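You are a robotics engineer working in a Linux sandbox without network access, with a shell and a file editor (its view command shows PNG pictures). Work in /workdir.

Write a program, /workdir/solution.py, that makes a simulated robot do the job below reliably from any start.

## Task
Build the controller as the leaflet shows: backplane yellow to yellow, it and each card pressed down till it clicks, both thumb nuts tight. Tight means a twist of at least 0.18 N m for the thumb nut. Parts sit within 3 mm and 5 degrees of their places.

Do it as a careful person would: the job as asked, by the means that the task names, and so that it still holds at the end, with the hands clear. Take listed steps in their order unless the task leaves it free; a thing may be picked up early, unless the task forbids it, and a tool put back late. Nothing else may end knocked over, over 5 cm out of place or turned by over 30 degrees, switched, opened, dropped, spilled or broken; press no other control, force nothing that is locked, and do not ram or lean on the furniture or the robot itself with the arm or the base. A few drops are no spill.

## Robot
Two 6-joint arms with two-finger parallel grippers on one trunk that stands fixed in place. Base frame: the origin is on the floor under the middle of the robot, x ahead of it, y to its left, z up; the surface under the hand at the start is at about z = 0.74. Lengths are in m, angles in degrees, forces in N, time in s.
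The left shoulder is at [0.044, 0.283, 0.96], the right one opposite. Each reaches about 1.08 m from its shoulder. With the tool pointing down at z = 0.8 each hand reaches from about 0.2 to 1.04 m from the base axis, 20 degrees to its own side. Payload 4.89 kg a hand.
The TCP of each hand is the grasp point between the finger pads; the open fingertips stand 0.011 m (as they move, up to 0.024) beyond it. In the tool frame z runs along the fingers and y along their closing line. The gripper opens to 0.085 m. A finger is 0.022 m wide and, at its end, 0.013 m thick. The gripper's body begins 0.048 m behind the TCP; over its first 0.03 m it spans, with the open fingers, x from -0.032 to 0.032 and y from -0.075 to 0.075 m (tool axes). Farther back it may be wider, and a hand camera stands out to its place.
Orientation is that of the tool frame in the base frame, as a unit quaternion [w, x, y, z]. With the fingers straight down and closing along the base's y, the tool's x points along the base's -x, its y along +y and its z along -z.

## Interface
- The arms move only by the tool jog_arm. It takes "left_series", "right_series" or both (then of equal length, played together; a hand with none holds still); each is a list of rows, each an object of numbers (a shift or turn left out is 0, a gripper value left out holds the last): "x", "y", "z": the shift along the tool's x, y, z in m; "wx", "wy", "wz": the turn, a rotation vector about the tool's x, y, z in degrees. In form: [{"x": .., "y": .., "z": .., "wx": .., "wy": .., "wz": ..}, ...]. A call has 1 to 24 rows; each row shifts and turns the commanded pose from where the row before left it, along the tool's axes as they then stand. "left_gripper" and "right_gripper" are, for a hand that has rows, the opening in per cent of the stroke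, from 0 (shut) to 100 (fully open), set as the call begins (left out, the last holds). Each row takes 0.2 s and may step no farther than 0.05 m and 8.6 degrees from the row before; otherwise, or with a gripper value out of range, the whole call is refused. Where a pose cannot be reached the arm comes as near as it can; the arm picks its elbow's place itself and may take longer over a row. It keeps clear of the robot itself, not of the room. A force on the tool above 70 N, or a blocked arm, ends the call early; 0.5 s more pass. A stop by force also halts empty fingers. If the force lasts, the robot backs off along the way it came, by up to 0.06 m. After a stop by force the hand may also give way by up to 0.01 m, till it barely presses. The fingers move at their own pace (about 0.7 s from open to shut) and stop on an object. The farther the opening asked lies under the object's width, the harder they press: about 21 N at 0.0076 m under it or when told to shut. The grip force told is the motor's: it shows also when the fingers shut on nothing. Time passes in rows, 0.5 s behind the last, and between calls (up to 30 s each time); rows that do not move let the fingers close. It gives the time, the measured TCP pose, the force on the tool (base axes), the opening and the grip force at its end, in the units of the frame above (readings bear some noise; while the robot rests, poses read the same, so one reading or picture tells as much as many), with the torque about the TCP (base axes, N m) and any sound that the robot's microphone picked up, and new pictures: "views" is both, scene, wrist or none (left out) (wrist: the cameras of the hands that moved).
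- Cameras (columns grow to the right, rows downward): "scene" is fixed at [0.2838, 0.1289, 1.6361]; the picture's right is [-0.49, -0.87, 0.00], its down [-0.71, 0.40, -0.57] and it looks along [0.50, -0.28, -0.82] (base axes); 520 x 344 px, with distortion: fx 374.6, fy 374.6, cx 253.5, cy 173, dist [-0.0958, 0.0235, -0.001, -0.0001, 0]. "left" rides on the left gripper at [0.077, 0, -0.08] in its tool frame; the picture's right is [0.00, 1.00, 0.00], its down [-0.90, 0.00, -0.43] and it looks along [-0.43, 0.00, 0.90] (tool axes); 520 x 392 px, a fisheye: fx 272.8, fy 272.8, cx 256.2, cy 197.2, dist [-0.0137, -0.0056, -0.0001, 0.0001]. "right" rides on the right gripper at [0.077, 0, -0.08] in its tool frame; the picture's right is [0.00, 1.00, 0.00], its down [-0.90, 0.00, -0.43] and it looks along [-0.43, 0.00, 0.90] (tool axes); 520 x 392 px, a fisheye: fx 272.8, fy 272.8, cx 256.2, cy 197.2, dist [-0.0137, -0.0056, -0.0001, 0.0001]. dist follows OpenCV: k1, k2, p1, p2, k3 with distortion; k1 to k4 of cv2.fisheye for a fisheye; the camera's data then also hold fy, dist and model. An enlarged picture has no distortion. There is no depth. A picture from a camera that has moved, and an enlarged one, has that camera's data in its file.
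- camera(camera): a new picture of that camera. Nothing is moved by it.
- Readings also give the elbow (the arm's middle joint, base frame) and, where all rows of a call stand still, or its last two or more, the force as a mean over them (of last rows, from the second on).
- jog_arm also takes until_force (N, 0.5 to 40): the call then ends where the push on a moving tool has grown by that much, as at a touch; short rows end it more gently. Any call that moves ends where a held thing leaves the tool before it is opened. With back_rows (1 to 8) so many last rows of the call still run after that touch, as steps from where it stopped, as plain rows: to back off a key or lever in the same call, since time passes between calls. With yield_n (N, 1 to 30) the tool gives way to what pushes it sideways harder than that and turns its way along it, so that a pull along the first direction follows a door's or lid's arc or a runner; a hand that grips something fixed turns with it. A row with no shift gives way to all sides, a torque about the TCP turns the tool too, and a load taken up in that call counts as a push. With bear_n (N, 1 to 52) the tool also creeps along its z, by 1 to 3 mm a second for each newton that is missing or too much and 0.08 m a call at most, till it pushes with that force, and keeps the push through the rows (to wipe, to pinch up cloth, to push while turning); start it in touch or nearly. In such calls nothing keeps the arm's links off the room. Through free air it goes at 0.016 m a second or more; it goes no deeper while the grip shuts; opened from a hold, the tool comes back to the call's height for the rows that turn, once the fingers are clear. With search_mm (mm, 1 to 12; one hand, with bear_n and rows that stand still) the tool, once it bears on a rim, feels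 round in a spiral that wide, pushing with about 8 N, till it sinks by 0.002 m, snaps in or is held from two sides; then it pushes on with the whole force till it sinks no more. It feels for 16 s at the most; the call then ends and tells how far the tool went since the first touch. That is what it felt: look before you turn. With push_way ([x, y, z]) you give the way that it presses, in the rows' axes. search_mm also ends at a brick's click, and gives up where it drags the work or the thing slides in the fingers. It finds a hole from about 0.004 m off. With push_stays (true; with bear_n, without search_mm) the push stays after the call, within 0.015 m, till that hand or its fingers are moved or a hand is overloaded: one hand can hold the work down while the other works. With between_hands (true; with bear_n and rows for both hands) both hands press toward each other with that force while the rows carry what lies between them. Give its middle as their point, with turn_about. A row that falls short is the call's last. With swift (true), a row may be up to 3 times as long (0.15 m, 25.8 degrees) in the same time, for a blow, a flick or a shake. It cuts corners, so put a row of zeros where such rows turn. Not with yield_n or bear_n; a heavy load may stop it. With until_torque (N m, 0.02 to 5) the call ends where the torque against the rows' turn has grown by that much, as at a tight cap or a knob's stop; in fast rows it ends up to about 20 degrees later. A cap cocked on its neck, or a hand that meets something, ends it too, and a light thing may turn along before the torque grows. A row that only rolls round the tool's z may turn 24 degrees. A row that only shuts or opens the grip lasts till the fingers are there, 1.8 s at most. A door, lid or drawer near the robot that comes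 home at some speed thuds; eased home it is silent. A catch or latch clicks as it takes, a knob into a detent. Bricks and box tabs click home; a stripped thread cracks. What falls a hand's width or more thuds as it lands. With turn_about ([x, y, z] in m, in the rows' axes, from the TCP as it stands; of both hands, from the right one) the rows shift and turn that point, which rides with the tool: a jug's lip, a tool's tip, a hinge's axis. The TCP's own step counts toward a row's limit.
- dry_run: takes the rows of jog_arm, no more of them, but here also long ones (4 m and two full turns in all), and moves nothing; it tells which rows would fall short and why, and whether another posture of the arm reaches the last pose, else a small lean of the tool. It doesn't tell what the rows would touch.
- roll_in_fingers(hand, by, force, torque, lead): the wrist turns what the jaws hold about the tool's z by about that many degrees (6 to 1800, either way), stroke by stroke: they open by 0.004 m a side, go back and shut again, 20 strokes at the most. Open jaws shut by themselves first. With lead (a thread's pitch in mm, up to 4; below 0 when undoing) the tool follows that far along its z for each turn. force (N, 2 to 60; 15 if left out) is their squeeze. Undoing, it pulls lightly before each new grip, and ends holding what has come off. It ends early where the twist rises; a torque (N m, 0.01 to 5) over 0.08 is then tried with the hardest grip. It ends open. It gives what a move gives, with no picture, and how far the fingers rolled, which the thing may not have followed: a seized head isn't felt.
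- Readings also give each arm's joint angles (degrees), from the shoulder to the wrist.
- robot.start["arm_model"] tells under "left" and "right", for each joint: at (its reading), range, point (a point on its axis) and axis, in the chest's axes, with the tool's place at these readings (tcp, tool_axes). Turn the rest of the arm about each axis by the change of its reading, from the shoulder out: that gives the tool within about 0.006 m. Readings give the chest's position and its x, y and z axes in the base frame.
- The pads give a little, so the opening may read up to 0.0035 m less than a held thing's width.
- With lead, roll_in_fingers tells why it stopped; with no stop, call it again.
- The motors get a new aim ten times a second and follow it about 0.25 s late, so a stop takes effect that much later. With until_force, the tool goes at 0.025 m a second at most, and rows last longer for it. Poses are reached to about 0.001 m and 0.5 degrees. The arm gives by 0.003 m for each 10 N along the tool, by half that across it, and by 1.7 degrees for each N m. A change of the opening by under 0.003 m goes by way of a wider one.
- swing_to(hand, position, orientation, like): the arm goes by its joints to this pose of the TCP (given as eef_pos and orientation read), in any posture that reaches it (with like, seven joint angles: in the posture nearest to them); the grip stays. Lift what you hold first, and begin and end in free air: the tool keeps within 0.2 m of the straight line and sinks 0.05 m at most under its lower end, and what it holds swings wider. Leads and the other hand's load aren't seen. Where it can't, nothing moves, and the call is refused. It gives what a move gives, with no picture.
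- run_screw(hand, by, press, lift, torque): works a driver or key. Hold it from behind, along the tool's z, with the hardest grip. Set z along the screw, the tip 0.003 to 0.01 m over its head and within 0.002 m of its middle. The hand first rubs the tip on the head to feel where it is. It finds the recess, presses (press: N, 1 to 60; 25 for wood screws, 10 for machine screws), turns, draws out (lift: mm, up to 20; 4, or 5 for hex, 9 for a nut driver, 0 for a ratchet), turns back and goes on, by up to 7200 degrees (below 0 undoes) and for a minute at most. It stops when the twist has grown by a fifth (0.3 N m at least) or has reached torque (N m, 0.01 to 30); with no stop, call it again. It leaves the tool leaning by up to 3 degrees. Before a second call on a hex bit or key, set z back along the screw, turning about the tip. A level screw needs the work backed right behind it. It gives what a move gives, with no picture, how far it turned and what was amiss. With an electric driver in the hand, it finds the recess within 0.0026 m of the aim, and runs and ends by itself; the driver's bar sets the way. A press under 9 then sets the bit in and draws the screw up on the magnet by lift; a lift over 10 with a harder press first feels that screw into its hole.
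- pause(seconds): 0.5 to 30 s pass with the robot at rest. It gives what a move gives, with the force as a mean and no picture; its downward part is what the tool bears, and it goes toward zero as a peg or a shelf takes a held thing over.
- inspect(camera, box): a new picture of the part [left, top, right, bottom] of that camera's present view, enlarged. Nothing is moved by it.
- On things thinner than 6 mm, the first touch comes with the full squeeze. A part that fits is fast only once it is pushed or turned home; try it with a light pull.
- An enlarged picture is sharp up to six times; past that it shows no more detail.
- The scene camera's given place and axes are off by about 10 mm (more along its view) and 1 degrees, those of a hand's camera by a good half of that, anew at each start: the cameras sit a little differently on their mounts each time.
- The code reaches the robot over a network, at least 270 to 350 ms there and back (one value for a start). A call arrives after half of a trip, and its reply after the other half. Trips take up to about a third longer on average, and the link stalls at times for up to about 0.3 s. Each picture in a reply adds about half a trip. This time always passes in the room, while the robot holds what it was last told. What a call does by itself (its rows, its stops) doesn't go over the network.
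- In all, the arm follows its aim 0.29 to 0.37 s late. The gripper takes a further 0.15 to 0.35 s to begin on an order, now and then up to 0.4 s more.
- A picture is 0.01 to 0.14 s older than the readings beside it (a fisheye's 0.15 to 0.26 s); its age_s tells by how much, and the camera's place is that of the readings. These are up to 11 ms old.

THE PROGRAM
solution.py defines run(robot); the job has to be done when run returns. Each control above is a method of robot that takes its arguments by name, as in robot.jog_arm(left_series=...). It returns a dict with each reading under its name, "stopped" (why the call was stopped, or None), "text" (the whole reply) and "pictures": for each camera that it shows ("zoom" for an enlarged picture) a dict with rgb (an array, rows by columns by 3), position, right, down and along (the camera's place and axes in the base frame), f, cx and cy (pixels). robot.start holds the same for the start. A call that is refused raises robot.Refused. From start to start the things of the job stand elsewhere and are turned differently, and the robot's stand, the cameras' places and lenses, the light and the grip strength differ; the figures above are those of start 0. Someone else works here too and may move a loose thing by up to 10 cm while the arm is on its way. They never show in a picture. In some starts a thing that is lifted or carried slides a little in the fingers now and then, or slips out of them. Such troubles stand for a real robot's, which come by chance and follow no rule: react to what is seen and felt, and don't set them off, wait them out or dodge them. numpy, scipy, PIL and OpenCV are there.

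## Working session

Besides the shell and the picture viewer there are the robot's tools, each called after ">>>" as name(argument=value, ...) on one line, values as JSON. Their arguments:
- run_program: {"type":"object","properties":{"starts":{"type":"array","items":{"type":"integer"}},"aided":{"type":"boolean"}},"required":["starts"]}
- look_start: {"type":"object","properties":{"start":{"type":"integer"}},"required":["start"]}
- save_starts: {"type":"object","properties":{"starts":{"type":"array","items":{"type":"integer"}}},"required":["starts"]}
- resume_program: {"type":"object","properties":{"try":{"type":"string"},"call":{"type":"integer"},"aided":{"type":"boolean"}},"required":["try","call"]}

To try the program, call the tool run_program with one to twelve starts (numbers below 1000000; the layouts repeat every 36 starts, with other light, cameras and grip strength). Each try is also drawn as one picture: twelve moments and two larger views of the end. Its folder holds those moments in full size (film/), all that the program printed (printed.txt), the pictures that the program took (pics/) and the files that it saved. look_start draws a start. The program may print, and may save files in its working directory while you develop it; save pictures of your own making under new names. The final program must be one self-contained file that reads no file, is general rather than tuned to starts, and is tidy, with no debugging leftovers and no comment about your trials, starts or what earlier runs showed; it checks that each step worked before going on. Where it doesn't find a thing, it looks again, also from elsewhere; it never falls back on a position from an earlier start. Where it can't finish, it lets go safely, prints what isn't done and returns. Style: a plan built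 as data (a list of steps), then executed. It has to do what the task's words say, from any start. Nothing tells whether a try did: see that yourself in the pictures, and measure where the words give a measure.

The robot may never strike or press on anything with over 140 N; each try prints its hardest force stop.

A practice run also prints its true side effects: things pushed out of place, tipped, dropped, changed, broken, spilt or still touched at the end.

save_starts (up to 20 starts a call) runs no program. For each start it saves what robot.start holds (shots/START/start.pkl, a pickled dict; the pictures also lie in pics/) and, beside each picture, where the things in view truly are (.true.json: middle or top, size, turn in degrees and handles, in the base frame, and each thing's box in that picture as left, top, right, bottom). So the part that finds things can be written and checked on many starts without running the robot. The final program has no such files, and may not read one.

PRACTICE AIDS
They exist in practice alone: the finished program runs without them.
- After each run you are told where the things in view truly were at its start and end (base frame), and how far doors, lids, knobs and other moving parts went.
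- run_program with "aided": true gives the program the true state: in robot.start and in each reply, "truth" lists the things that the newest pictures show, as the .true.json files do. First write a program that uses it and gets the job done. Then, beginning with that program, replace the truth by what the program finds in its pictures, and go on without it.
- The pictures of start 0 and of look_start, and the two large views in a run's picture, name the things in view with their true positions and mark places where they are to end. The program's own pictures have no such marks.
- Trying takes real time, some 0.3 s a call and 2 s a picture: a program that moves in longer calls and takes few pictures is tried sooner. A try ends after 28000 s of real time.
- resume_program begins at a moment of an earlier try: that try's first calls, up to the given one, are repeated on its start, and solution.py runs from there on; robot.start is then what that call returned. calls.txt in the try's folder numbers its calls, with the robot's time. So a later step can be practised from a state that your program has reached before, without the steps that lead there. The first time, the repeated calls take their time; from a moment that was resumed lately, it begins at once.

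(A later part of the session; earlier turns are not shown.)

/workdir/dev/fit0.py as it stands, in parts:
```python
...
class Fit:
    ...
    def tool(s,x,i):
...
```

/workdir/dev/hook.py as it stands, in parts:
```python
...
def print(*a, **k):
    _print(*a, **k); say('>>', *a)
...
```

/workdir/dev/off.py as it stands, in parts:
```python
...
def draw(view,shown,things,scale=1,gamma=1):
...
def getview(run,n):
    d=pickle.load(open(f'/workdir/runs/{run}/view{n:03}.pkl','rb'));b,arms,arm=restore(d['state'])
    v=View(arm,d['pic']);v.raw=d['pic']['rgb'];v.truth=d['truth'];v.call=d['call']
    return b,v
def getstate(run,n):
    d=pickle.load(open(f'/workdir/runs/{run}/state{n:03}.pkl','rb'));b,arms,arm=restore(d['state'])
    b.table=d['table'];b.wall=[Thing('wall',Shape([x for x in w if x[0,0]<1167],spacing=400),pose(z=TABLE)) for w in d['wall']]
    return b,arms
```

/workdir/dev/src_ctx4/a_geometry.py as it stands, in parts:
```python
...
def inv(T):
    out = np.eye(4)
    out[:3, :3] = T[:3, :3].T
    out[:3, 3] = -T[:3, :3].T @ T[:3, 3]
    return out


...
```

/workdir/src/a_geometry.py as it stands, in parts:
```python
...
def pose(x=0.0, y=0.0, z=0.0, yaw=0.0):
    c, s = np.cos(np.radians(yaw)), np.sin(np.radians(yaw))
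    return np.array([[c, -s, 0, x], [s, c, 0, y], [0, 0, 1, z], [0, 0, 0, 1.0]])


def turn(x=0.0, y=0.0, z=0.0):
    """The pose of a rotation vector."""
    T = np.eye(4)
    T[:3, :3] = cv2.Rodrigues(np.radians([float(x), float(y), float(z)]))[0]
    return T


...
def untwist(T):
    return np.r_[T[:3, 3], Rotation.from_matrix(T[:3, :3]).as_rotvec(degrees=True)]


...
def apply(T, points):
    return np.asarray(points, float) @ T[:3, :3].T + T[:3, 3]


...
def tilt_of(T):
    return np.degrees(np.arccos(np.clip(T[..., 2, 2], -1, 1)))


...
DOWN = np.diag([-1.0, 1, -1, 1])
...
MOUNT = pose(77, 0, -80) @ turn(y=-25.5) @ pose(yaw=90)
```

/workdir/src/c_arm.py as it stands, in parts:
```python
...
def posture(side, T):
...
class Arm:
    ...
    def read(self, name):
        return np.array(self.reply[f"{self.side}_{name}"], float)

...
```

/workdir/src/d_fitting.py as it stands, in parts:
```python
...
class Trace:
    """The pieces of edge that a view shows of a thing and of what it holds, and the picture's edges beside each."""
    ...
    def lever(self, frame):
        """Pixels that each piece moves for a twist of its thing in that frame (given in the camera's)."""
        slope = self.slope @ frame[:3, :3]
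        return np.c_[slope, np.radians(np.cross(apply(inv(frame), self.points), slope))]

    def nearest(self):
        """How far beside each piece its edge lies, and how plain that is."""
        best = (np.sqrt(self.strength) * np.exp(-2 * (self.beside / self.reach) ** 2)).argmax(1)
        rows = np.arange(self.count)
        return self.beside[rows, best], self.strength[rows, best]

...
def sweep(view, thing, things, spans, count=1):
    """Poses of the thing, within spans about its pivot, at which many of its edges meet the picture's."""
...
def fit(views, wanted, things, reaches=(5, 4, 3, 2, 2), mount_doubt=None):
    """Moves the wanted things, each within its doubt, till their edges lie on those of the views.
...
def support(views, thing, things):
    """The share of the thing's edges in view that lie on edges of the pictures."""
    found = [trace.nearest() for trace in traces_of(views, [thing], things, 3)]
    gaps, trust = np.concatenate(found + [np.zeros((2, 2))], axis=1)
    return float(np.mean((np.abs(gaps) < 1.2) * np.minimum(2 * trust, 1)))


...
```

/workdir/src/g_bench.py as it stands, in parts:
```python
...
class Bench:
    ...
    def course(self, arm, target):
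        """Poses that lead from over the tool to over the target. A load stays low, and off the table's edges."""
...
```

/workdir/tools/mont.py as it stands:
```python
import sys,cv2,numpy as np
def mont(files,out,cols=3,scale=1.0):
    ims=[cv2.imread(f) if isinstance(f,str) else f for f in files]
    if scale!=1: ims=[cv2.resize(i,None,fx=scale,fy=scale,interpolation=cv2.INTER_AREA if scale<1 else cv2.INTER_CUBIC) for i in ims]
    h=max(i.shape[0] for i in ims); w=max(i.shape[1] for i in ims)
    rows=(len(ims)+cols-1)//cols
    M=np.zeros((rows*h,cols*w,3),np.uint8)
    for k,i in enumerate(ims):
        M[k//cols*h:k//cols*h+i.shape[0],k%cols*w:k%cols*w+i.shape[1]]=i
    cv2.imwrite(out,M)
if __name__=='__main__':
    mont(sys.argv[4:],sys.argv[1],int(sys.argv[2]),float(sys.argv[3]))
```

View /workdir/v/a.png

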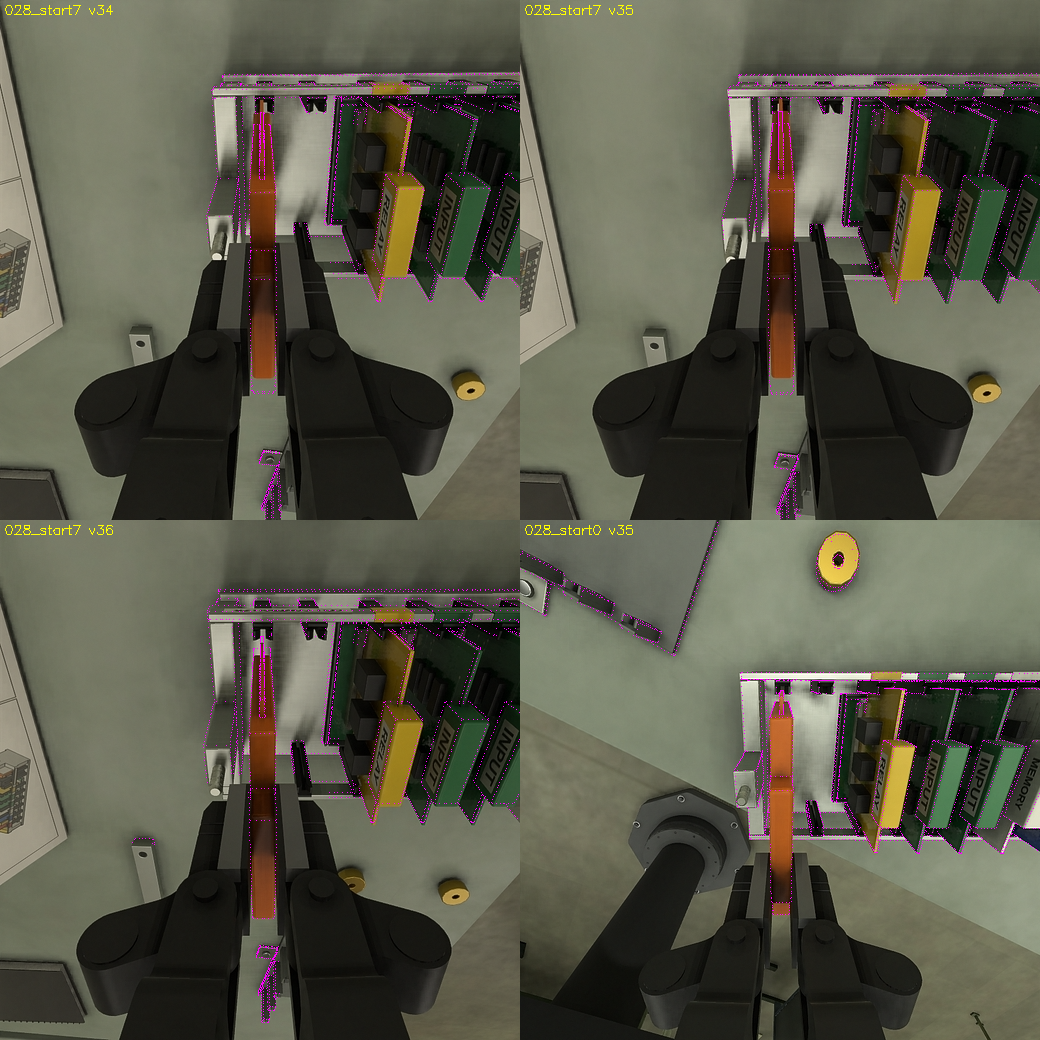

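```bash
cd /workdir && cat > /tmp/t1.py <<'EOF'
exec(open('/workdir/dev/off.py').read())
ims=[]
for n in (34,35,36):
    b,v=getview('028_start7',n);t=[t for t in b.things if isinstance(t.holder,Arm)][0]
    tr=[x for x in v.truth if 'filter' in x['name']][0];c=np.array(tr['centre'])*1000
    p0=t.pose.copy()
    for t.pose in [p0]+sweep(v,t,b.things,(5,0,7,0,6,0),6):
        s=untwist(inv(t.pivot)@inv(p0)@t.pose@t.pivot)
        fit([v],{t:(2,0.3,2,0.25,1.5,0.25)},b.things,(6,4,3,2,2))
        T=Trace(v,t,b.things,3);g,w=T.nearest();info=np.abs(T.lever(T.frame))[:,[0,2]].max(1)>0.3
        P=v.tool@t.pose
        print(n,s,'->',untwist(inv(t.pivot)@inv(p0)@t.pose@t.pivot),f'sup {support([v],t,b.things):.2f} n {T.count} info {info.sum()} {np.mean(((np.abs(g)<1.2)*np.minimum(2*w,1))[info]):.2f} tilt {tilt_of(P):.1f}',apply(P,t.shape.middle)-c)
    t.pose=p0
    im=draw(v,[],b.things,3)[200:1350,560:900];ims+=[im,draw(v,[t],b.things,3)[200:1350,560:900]]
cv2.imwrite('/workdir/v/a.png',np.hstack(ims[:4]))
EOF
OMP_NUM_THREADS=1 python3 /tmp/t1.py
```

```text
34 [ 0.  0.  0.  0. -0.  0.] -> [ 0.17 -0.08 -0.17  0.03 -0.28  0.18] sup 0.87 n 117 info 13 0.43 tilt 0.5 [-1.12  1.67  3.53]
34 [ 0.  0. -0.  0. -0.  0.] -> [ 0.17 -0.08 -0.17  0.03 -0.28  0.18] sup 0.87 n 117 info 13 0.43 tilt 0.5 [-1.12  1.67  3.53]
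34 [-5.  0. -7.  0. -6.  0.] -> [-5.04 -0.07 -6.95 -0.15 -5.93  0.05] sup 0.45 n 115 info 13 0.15 tilt 6.0 [-3.28 10.72 12.31]
34 [-5.  0. -7.  0. -6.  0.] -> [-5.04 -0.07 -6.95 -0.15 -5.93  0.05] sup 0.45 n 115 info 13 0.15 tilt 6.0 [-3.28 10.72 12.31]
34 [-5.  0. -7.  0. -6.  0.] -> [-5.04 -0.07 -6.95 -0.15 -5.93  0.05] sup 0.45 n 115 info 13 0.15 tilt 6.0 [-3.28 10.72 12.31]
34 [-5.  0. -7.  0. -6.  0.] -> [-5.04 -0.07 -6.95 -0.15 -5.93  0.05] sup 0.45 n 115 info 13 0.15 tilt 6.0 [-3.28 10.72 12.31]
34 [-5.  0. -7.  0. -6.  0.] -> [-5.04 -0.07 -6.95 -0.15 -5.93  0.05] sup 0.45 n 115 info 13 0.15 tilt 6.0 [-3.28 10.72 12.31]
35 [ 0. -0.  0. -0.  0.  0.] -> [ 0.01 -0.02 -0.22  0.07  0.06  0.11] sup 0.82 n 115 info 13 0.30 tilt 0.2 [0.1  1.25 4.02]
35 [ 0. -0.  0. -0.  6.  0.] -> [-0.19  0.1   1.12 -0.08  6.46 -0.13] sup 0.86 n 135 info 11 0.80 tilt 6.3 [ 0.8  -3.34  0.95]
35 [-5. -0. -7. -0. -6.  0.] -> [-5.15 -0.15 -6.89 -0.17 -6.05  0.07] sup 0.45 n 115 info 13 0.11 tilt 6.2 [-2.   10.58 12.82]
35 [-5. -0. -7. -0. -6.  0.] -> [-5.15 -0.15 -6.89 -0.17 -6.05  0.07] sup 0.45 n 115 info 13 0.11 tilt 6.2 [-2.   10.58 12.82]
35 [-5. -0. -7. -0. -6.  0.] -> [-5.15 -0.15 -6.89 -0.17 -6.05  0.07] sup 0.45 n 115 info 13 0.11 tilt 6.2 [-2.   10.58 12.82]
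35 [-5. -0. -7. -0. -6.  0.] -> [-5.15 -0.15 -6.89 -0.17 -6.05  0.07] sup 0.45 n 115 info 13 0.11 tilt 6.2 [-2.   10.58 12.82]
35 [-5. -0. -7. -0. -6.  0.] -> [-5.15 -0.15 -6.89 -0.17 -6.05  0.07] sup 0.45 n 115 info 13 0.11 tilt 6.2 [-2.   10.58 12.82]
36 [ 0.  0.  0.  0.  0. -0.] -> [-0.29  0.1   0.42  0.07 -0.33 -0.11] sup 0.83 n 135 info 11 0.64 tilt 0.6 [-0.   -1.37  0.45]
36 [ 0.  0.  0.  0.  0. -0.] -> [-0.29  0.1   0.42  0.07 -0.33 -0.11] sup 0.83 n 135 info 11 0.64 tilt 0.6 [-0.   -1.37  0.45]
36 [-5.  0. -7.  0. -6. -0.] -> [-5.08 -0.09 -6.88 -0.04 -5.83  0.05] sup 0.72 n 135 info 11 0.41 tilt 6.1 [-1.59  6.47 10.23]
36 [-5.  0. -7.  0. -6. -0.] -> [-5.08 -0.09 -6.88 -0.04 -5.83  0.05] sup 0.72 n 135 info 11 0.41 tilt 6.1 [-1.59  6.47 10.23]
36 [-5.  0. -7.  0. -6. -0.] -> [-5.08 -0.09 -6.88 -0.04 -5.83  0.05] sup 0.72 n 135 info 11 0.41 tilt 6.1 [-1.59  6.47 10.23]
36 [-5.  0. -7.  0. -6. -0.] -> [-5.08 -0.09 -6.88 -0.04 -5.83  0.05] sup 0.72 n 135 info 11 0.41 tilt 6.1 [-1.59  6.47 10.23]
36 [-5.  0. -7.  0. -6. -0.] -> [-5.08 -0.09 -6.88 -0.04 -5.83  0.05] sup 0.72 n 135 info 11 0.41 tilt 6.1 [-1.59  6.47 10.23]
```

View /workdir/v/a.png

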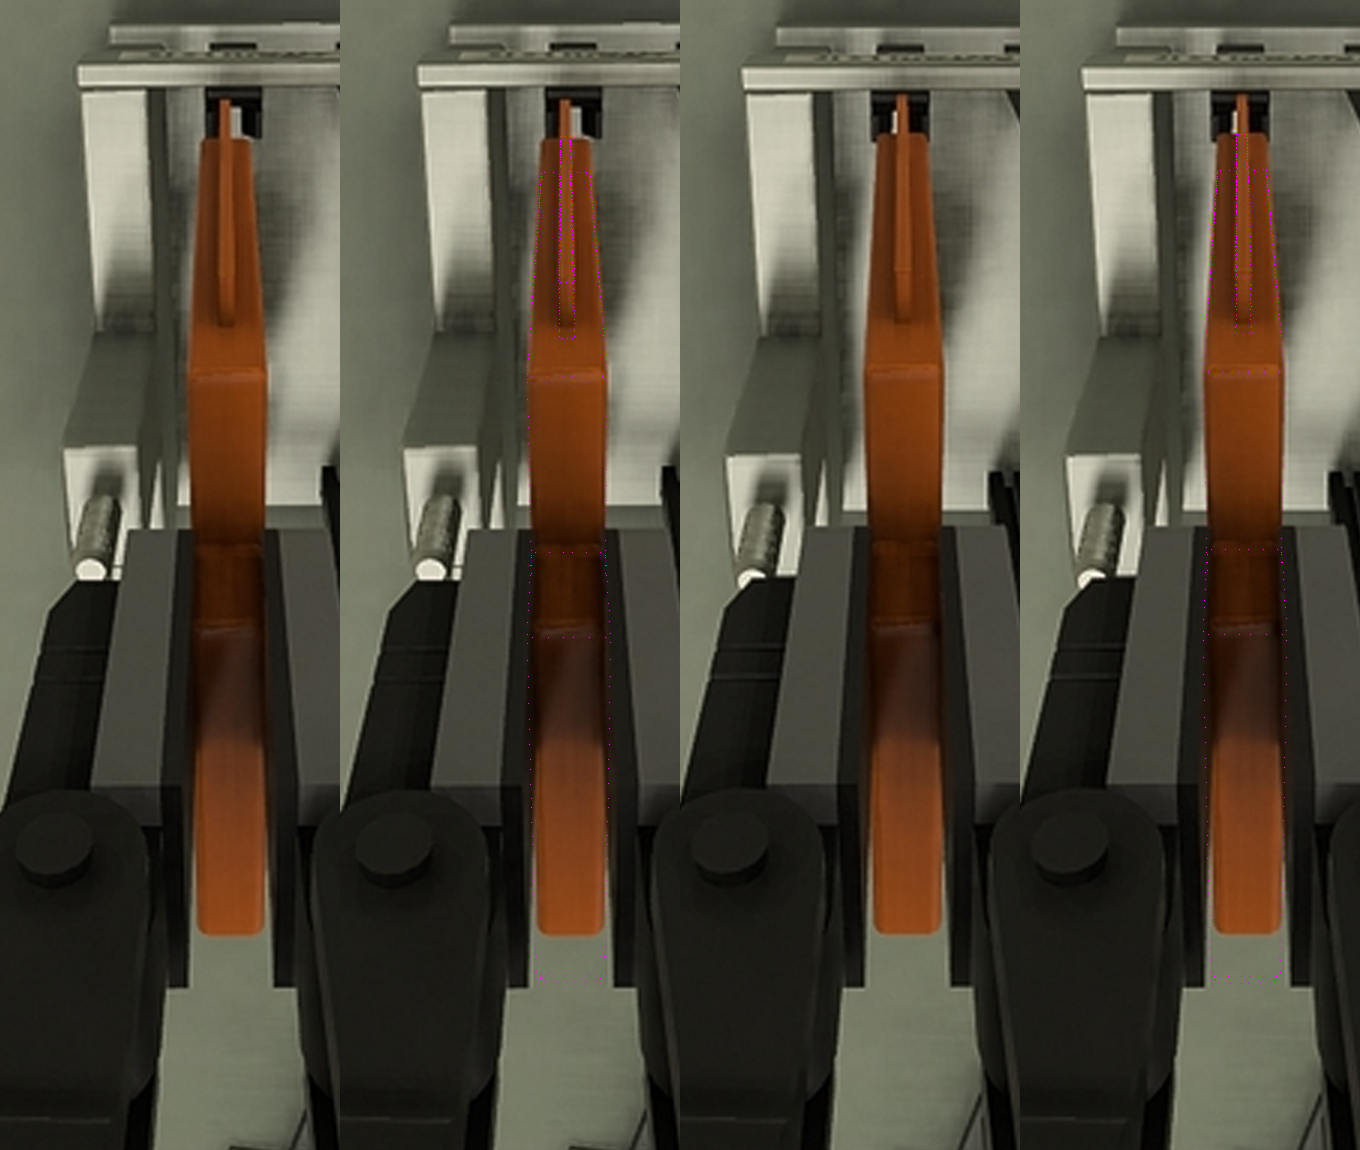

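```bash
cd /workdir && for r in 0 7; do grep -B1 HELD runs/028_start$r/log.txt | grep -v "^--" | cut -c1-150 | head -28 | sed 's/^\[[0-9]* [0-9]*s//'; done
```

```text
 v13]   fit cage  [-0.4 -0.7  0.  -0.   0.   0. ] sup 0.72 col 0.00 err [ 0.8 -0.4  0.3] yaw 0.1 tilt 0
 v13]   fit backplane HELD [-0.  -0.6 -0.4 -0.   0.1  0. ] sup 0.78 col 0.74 err [0.3 0.1 0.5] yaw 0.1 tilt 0
 v16]   fit cage  [ 0.1  0.8  0.  -0.  -0.  -0.1] sup 0.85 col 1.00 err [ 0.1 -0.7  0.3] yaw 0.1 tilt 0
 v16]   fit red card HELD [-0.3  0.6  0.3  0.1  0.1  0. ] sup 0.84 col 0.87 err [-1.3 -0.7  0.1] yaw 0.1 tilt 2
 v19]   fit cage  [ 0.6 -0.4  0.  -0.  -0.   0. ] sup 0.89 col 0.97 err [0.1 0.  0.3] yaw 0.1 tilt 0
 v19]   fit blue card HELD [-0.1 -1.3  0.1 -0.5  0.   0.1] sup 0.96 col 0.92 err [-0.   0.6  0.7] yaw 0.2 tilt 0
 v22]   fit cage  [ 0.6 -0.2  0.  -0.  -0.   0.1] sup 0.91 col 1.00 err [0.  0.6 0.3] yaw 0.1 tilt 0
 v22]   fit white card HELD [ 0.1 -0.4 -0.2 -0.6 -0.  -0. ] sup 0.93 col 0.21 err [0.5 0.3 0.5] yaw 0.0 tilt 0
 v25]   fit cage  [-0.7 -0.1  0.1 -0.  -0.1  0. ] sup 0.84 col 1.00 err [ 0.5 -0.   0.3] yaw 0.2 tilt 0
 v25]   fit green card HELD [-0.  -0.6  0.6 -0.2 -0.  -0. ] sup 0.92 col 0.62 err [ 0.3 -0.4  0.6] yaw 0.1 tilt 0
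 v28]   fit cage  [ 0.3  0.5  0.   0.   0.  -0. ] sup 0.89 col 0.00 err [-0.1  0.1  0.3] yaw 0.1 tilt 0
 v28]   fit green card HELD [-0.4  0.6  0.4  0.5  0.2  0. ] sup 0.91 col 0.49 err [-0.3 -0.1  1. ] yaw 0.2 tilt 0
 v31]   fit cage  [-0.8  0.1  0.   0.   0.  -0. ] sup 0.91 col 0.00 err [ 0.2 -0.7  0.3] yaw 0.1 tilt 0
 v31]   fit yellow card HELD [ 0.1  0.9 -0.1  0.4 -0.1 -0. ] sup 0.95 col 0.90 err [ 0.7 -0.2 -0.2] yaw 0.1 tilt 0
 v35]   fit cage  [ 0.8 -0.5  0.   0.  -0.   0.1] sup 0.91 col 0.00 err [0.7 0.4 0.3] yaw 0.0 tilt 0
 v35]   fit air filter HELD [ 0.   0.6 -0.1  0.3  0.   0. ] sup 0.92 col 0.89 err [ 1.9 -0.7 -1.1] yaw -0.0 tilt 0
 v39]   fit cage  [ 0.1 -1.8  0.   0.  -0.   0.1] sup 0.90 col 0.00 err [ 1.2 -0.7  0.3] yaw 0.1 tilt 0
 v39]   fit fan cassette HELD [-0.3 -0.2  0.5 -0.5  0.1 -0.1] sup 0.85 col 1.00 err [ 0.7 -0.7 -0.8] yaw -0.1 tilt 0
 v42]   fit cage  [ 0.6  0.   0.   0.  -0.  -0.1] sup 0.81 col 0.00 err [ 0.8 -0.2  0.3] yaw -0.0 tilt 0
 v42]   fit retaining bar HELD [-0.1 -0.1  1.7 -0.   0.9 -0.1] sup 0.87 col 0.13 err [1.1 0.2 2.5] yaw 0.0 tilt 0
 v45]   fit cage  [ 0.8 -0.7  0.   0.   0.   0.1] sup 0.84 col 0.75 err [1.  0.9 0.3] yaw 0.1 tilt 0
 v45]   fit thumb nut HELD [ 0.9  1.5  2.7  1.8 -1.   0. ] sup 0.94 col 0.98 err [-1.6  0.4  3.5] yaw 48.0 tilt 1
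 v127]   fit cage  [-3.9 -4.5  0.  -0.   0.  -1.8] sup 0.52 col 0.98 err [ 0.1 -1.8 -4.7] yaw 0.3 tilt 2
 v127]   fit thumb nut HELD [ 0.6  0.4 -2.9 -0.2  0.3  0. ] sup 0.91 col 0.99 err [-1.1  0.3  0.9] yaw -24.8 tilt 2
 v128]   fit cage  [-2.7 -1.  -0.  -0.   0.   0. ] sup 0.51 col 0.74 err [ 0.2  0.3 -4.8] yaw 0.3 tilt 2
 v128]   fit thumb nut HELD [ 0.1  0.1 -3.2 -0.2  0.3  0. ] sup 0.94 col 0.98 err [-1.1  0.1 -0.4] yaw -25.7 tilt 2
 v174]   fit cage  [-5.   1.3  0.  -0.   0.   0.9] sup 0.56 col 0.75 err [-0.  -1.3 -3.7] yaw 0.4 tilt 2
 v174]   fit thumb nut HELD [-1.   0.4 -2.7 -0.  -0.1 -0. ] sup 0.94 col 0.99 err [-1.1  2.7  3.1] yaw -46.6 tilt 2
 v12]   fit cage  [-0.6  0.6  0.  -0.   0.   0. ] sup 0.72 col 0.00 err [-0.9  0.3  0.3] yaw 0.2 tilt 0
 v12]   fit backplane HELD [ 0.   0.5  0.2 -0.3 -0.  -0. ] sup 0.75 col 0.97 err [-0.6 -0.5  0.8] yaw 0.1 tilt 0
 v15]   fit cage  [ 0.2  0.6 -0.   0.  -0.  -0. ] sup 0.86 col 0.98 err [ 0.2 -0.1  0.2] yaw 0.1 tilt 0
 v15]   fit red card HELD [-0.3  0.1 -6.6  0.4  0.2 -0. ] sup 0.95 col 0.92 err [-1.2 -0.7  0.8] yaw 0.2 tilt 1
 v18]   fit cage  [-1.2  0.5  0.   0.  -0.   0. ] sup 0.91 col 0.99 err [-1.1  0.2  0.3] yaw 0.2 tilt 0
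 v18]   fit blue card HELD [-0.1  0.8  0.3  0.2  0.   0. ] sup 0.90 col 0.98 err [-1.3 -0.   0.7] yaw 0.1 tilt 0
 v21]   fit cage  [ 0.8 -0.7  0.   0.  -0.  -0.1] sup 0.89 col 0.99 err [-0.2 -0.3  0.3] yaw 0.0 tilt 0
 v21]   fit white card HELD [ 0.2  0.5 -0.6  0.1 -0.1  0.1] sup 0.93 col 0.11 err [-1.  -1.1  0.1] yaw 0.2 tilt 0
 v24]   fit cage  [-0.2 -0.4  0.   0.   0.   0.1] sup 0.92 col 0.99 err [-0.3 -0.7  0.3] yaw 0.1 tilt 0
 v24]   fit green card HELD [-0.  -0.  -1.5 -0.3  0.   0. ] sup 0.91 col 0.69 err [ 0.1  1.  -2.7] yaw 0.0 tilt 1
 v27]   fit cage  [-1.   0.7  0.  -0.   0.   0.1] sup 0.92 col 0.80 err [-1.4 -0.2  0.3] yaw 0.2 tilt 0
 v27]   fit green card HELD [-0.2 -1.  -0.6 -0.2  0.1 -0. ] sup 0.82 col 0.58 err [-0.5  0.3 -1.8] yaw 0.1 tilt 0
 v30]   fit cage  [ 0.7 -0.   0.1  0.  -0.  -0.2] sup 0.80 col 0.00 err [-0.7 -0.1  0.3] yaw -0.0 tilt 0
 v30]   fit yellow card HELD [-0.1 -0.  -0.6  0.1  0.1  0.1] sup 0.81 col 0.97 err [-0.8 -2.8  1.2] yaw 0.3 tilt 1
 v34]   fit cage  [-0.3 -1.1  0.   0.  -0.   0.1] sup 0.89 col 0.00 err [-1.  -0.9  0.3] yaw 0.2 tilt 0
 v34]   fit air filter HELD [ 0.2  0.3  0.3  0.3 -0.  -0.2] sup 0.87 col 0.84 err [-2.1  1.1  3.3] yaw -0.1 tilt 4
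 v35]   fit cage  [ 0.6 -0.3  0.   0.  -0.  -0. ] sup 0.89 col 0.00 err [-0.4 -1.   0.3] yaw 0.1 tilt 0
 v35]   fit air filter HELD [-0.2 -9.9 -2.6 -6.5  0.1  0.1] sup 0.86 col 0.82 err [ 0.5 -3.6  1.8] yaw 0.3 tilt 4
 v36]   fit cage  [-0.8  1.4  0.   0.  -0.  -0.1] sup 0.83 col 0.00 err [-1.5  0.2  0.3] yaw 0.1 tilt 0
 v36]   fit air filter HELD [ 0.   0.8 -0.3  0.3 -0.1  0.1] sup 0.83 col 0.69 err [ 0.1 -1.6  0.4] yaw 0.2 tilt 3
 v37]   fit cage  [ 0.5 -1.2 -0.  -0.   0.   0.2] sup 0.87 col 0.00 err [-0.7 -0.9  0.2] yaw 0.3 tilt 0
 v37]   fit air filter HELD [-0.1  0.   0.1  0.1  0.1  0. ] sup 0.85 col 0.67 err [-0.8 -2.1 -0.2] yaw 0.1 tilt 2
 v38]   fit cage  [ 0.2 -0.1 -0.  -0.   0.  -0.1] sup 0.89 col 0.00 err [-0.5 -1.   0.2] yaw 0.2 tilt 0
 v38]   fit air filter HELD [ 0.2  0.2  0.   0.2 -0.1  0.1] sup 0.87 col 0.67 err [ 0.  -2.7 -0.3] yaw 0.3 tilt 2
 v39]   fit cage  [-0.3  0.5  0.   0.  -0.   0. ] sup 0.88 col 0.00 err [-1.  -0.5  0.3] yaw 0.2 tilt 0
 v39]   fit air filter HELD [-0.2  1.3 -0.1  1.   0.1 -0. ] sup 0.86 col 0.69 err [-1.1 -1.6  0.6] yaw 0.2 tilt 2
 v43]   fit cage  [ 0.9  0.6 -0.   0.   0.  -0. ] sup 0.90 col 0.00 err [-0.2  0.4  0.2] yaw 0.1 tilt 0
 v43]   fit fan cassette HELD [ 0.2 -1.1  1.  -0.6 -0.1  0.1] sup 0.89 col 1.00 err [-0.5  0.4 -0.2] yaw 0.2 tilt 1
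```

```bash
cd /workdir && cat dev/drops.py; sed -n 1,60p dev/x5.py; grep -n "out of reach" -B0 runs/028_start7/log.txt | head -3; sed -n 578,581p runs/028_start7/calls.txt; ls runs/028_start7 | grep -v view | head; ls runs/028_start7/pics | head -3
```

```text
exec(open('/workdir/dev/off.py').read())
import os
def scene(run,n):
    d=pickle.load(open(f'/workdir/runs/{run}/drop{n}.pkl','rb'));V=[]
    for k in d['views']:
        b,v=getview(run,k)
        if V: v.arm=V[0].arm
        V.append(v)
    part=b.parts[d['k']];key=part.name.split()[0]
    ts=[t for v in V for t in v.truth if key in t['name'] and t['centre'][2]>.7 and 'capsule' not in t['name']]
    if key in('green','thumb'): ts=[t for t in ts if all(norm(apply(p.place,p.shape.middle)-np.array(t['centre'])*1000)>8 for p in b.things if p.name==part.name)]
    t=min(ts,key=lambda t:norm(np.array(t['centre'])[:2]*1000-d['at'][:2,3])) if ts else None
    return b,V,part,d['at'],t
def terr(part,T,t):
    if not t: return 'no truth'
    c=apply(T,part.shape.middle)-np.array(t['centre'])*1000
    return f"d {norm(c):.1f} tilt {tilt_of(T):.0f}/{t['tilt']}"
ALL=[f"{f.split('/')[-2][9:]}.{f[-5]}" for f in sorted(glob.glob('/workdir/runs/027_*/drop*.pkl'))]
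if __name__=='__main__':
    for a in eval(sys.argv[1]):
        s,n=a.split('.');b,V,part,at,t=scene(f'027_start{s}',n);t0=time.time()
        P=search_space(V,part.shape,b.things,at[:3,3]);t1=time.time();R=[]
        things=b.things+[part]
        for k,part.pose in enumerate(P):
            fit(V,{part:(6,6,6,8,8,8)},things,(8,6,4,3,2,2))
            R.append((support(V,part,things),colour_match(V,part,things),sum(t.count for t in traces_of(V,[part],things,1))/len(V)/len(part.shape.pieces),k,part.pose))
        pickle.dump((P,R),open(f'/tmp/dr{a}.pkl','wb'))
        R.sort(key=lambda r:-r[0]-.3*r[1])
        print(a,part.name,f'{t1-t0:.0f}+{time.time()-t1:.0f}s',' | '.join(f"{r[0]:.2f} {r[1]:.2f} {r[2]:.2f} #{r[3]} {terr(part,r[4],t)}" for r in R[:2]),flush=True)


def run(robot):
    job = Job(robot); b = job.bench
    job.survey()
    rng = np.random.default_rng(int(abs(b.cage.pose[1, 3]) * 1000))
    order = list(rng.permutation([1, 2, 3, 4, 6])[:3]) + [rng.choice([7, 8]), rng.choice([0, 9, 10])]
    for n, k in enumerate(order):
        part = b.parts[k]
        try:
            move = b.route(part) or next(b.takes(part, part.step.hold, part.step.hold.lean, b.others(part)), None)
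            if not move: continue
            job.grasp(move); arm = job.arm
            try:
                mode = rng.choice(["rise", "way", "way", "cage"])
                arm.move(raised(arm.T, move.hold.rise if mode != "rise" else rng.uniform(45, 95)), step=10)
                target = (move.goal if move.goal is not None else b.seat(part)) @ move.grasp
                way = [passable(arm.side, T, job.load, b.wall) for T in [arm.T] + between(arm.side, arm.T, target, 10)]
                if mode != "rise":
                    arm.move(way[0], step=20)
                    end = way[-1] if mode == "cage" else way[rng.integers(len(way))]
                    arm.move(pose(*rng.normal(0, 5, 2), -15) @ end)
                arm.grip(60)
            except Trouble as t: say('trouble', t)
            spot = part.place[:3, 3].copy(); at = part.place.copy()
            part.hand_to(None); b.things.remove(part)
            arm.move(raised(arm.T, 30))
            first = DEV['n']
            for lx, ly in ((0, 0), (0, -22), (25, -8), (0, 22), (-25, -8)):
                T = turn(lx, ly) @ DOWN
                aim = (T @ turn(y=-15))[:3, 2]
                T[:3, 3] = np.r_[spot[:2], TABLE + 50] - 290 * aim - T[:3, :3] @ MOUNT[:3, 3]
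                job.travel(T, 85)
                px = job.lenses[arm.side].project(apply(inv(arm.T @ arm.mount), np.r_[spot[:2], TABLE + 50]))
                job.enlarged(px, 300)
            pickle.dump(dict(k=k, at=at, views=list(range(first, DEV['n'])), mode=mode), open(f'drop{n}.pkl', 'wb'))
            say('DROP', part.name, mode, spot, first)
        except Trouble as t:
            say('trouble', t); job.arm.move(raised(job.arm.T, 30), opening=40)
245:[580 1480s v107] >> Trouble: the right arm was held up (out of reach).
--
259:[643 1642s v136] >> Trouble: the right arm was held up (out of reach).
578 1473.7 s jog_arm
579 1474.1 s inspect
580 1479.8 s jog_arm
581 1481.2 s jog_arm
calls.txt
film
film.png
log.txt
pics
printed.txt
solution.py
state014.pkl
state027.pkl
state047.pkl
000_left.json
000_left.png
000_right.json
```

```bash
cd /workdir && cat > /tmp/t2.py <<'EOF'
exec(open('/workdir/dev/off.py').read())
b0,_=getstate('028_start7',14)
b,v=getview('028_start7',107);b.wall,b.table=b0.wall,b0.table
arm=v.arm;spot=np.array([1079.9,103.6,790])
T = turn(0,0) @ DOWN
T[:3, 3] = spot - 290 * (T @ turn(y=-15))[:3, 2] - T[:3, :3] @ MOUNT[:3, 3]
print(arm.side,arm.T[:3,3],T[:3,3])
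for P in b.course(arm,T):
    p=posture(arm.side,P);print(P[:3,3].round(),round(180-tilt_of(P)),'spare',p.spare.round(),'roll',p.roll.round(),'head',p.heading.round())
EOF
OMP_NUM_THREADS=1 python3 /tmp/t2.py
```

```text
right [ 790.15 -297.9   943.84] [1081.84  103.6   990.12]
[ 790. -298.  944.] 26 spare 167.0 roll -6.0 head 7.0
[ 814. -264.  944.] 24 spare 133.0 roll -8.0 head 9.0
[ 839. -231.  944.] 22 spare 99.0 roll -10.0 head 10.0
[ 863. -198.  944.] 20 spare 64.0 roll -11.0 head 12.0
[ 887. -164.  944.] 18 spare 30.0 roll -13.0 head 13.0
[ 900. -134.  944.] 15 spare 7.0 roll -14.0 head 14.0
[ 891. -114.  944.] 13 spare 7.0 roll -15.0 head 15.0
[882. -95. 944.] 11 spare 8.0 roll -16.0 head 16.0
[874. -77. 944.] 9 spare 8.0 roll -17.0 head 17.0
[866. -60. 944.] 7 spare 9.0 roll -17.0 head 17.0
[859. -45. 945.] 4 spare 9.0 roll -18.0 head 18.0
[846. -34. 975.] 2 spare 9.0 roll -18.0 head 18.0
[868.  -6. 990.] 0 spare -26.0 roll -19.0 head 19.0
[868.  -6. 990.] 0 spare -26.0 roll -19.0 head 19.0
```

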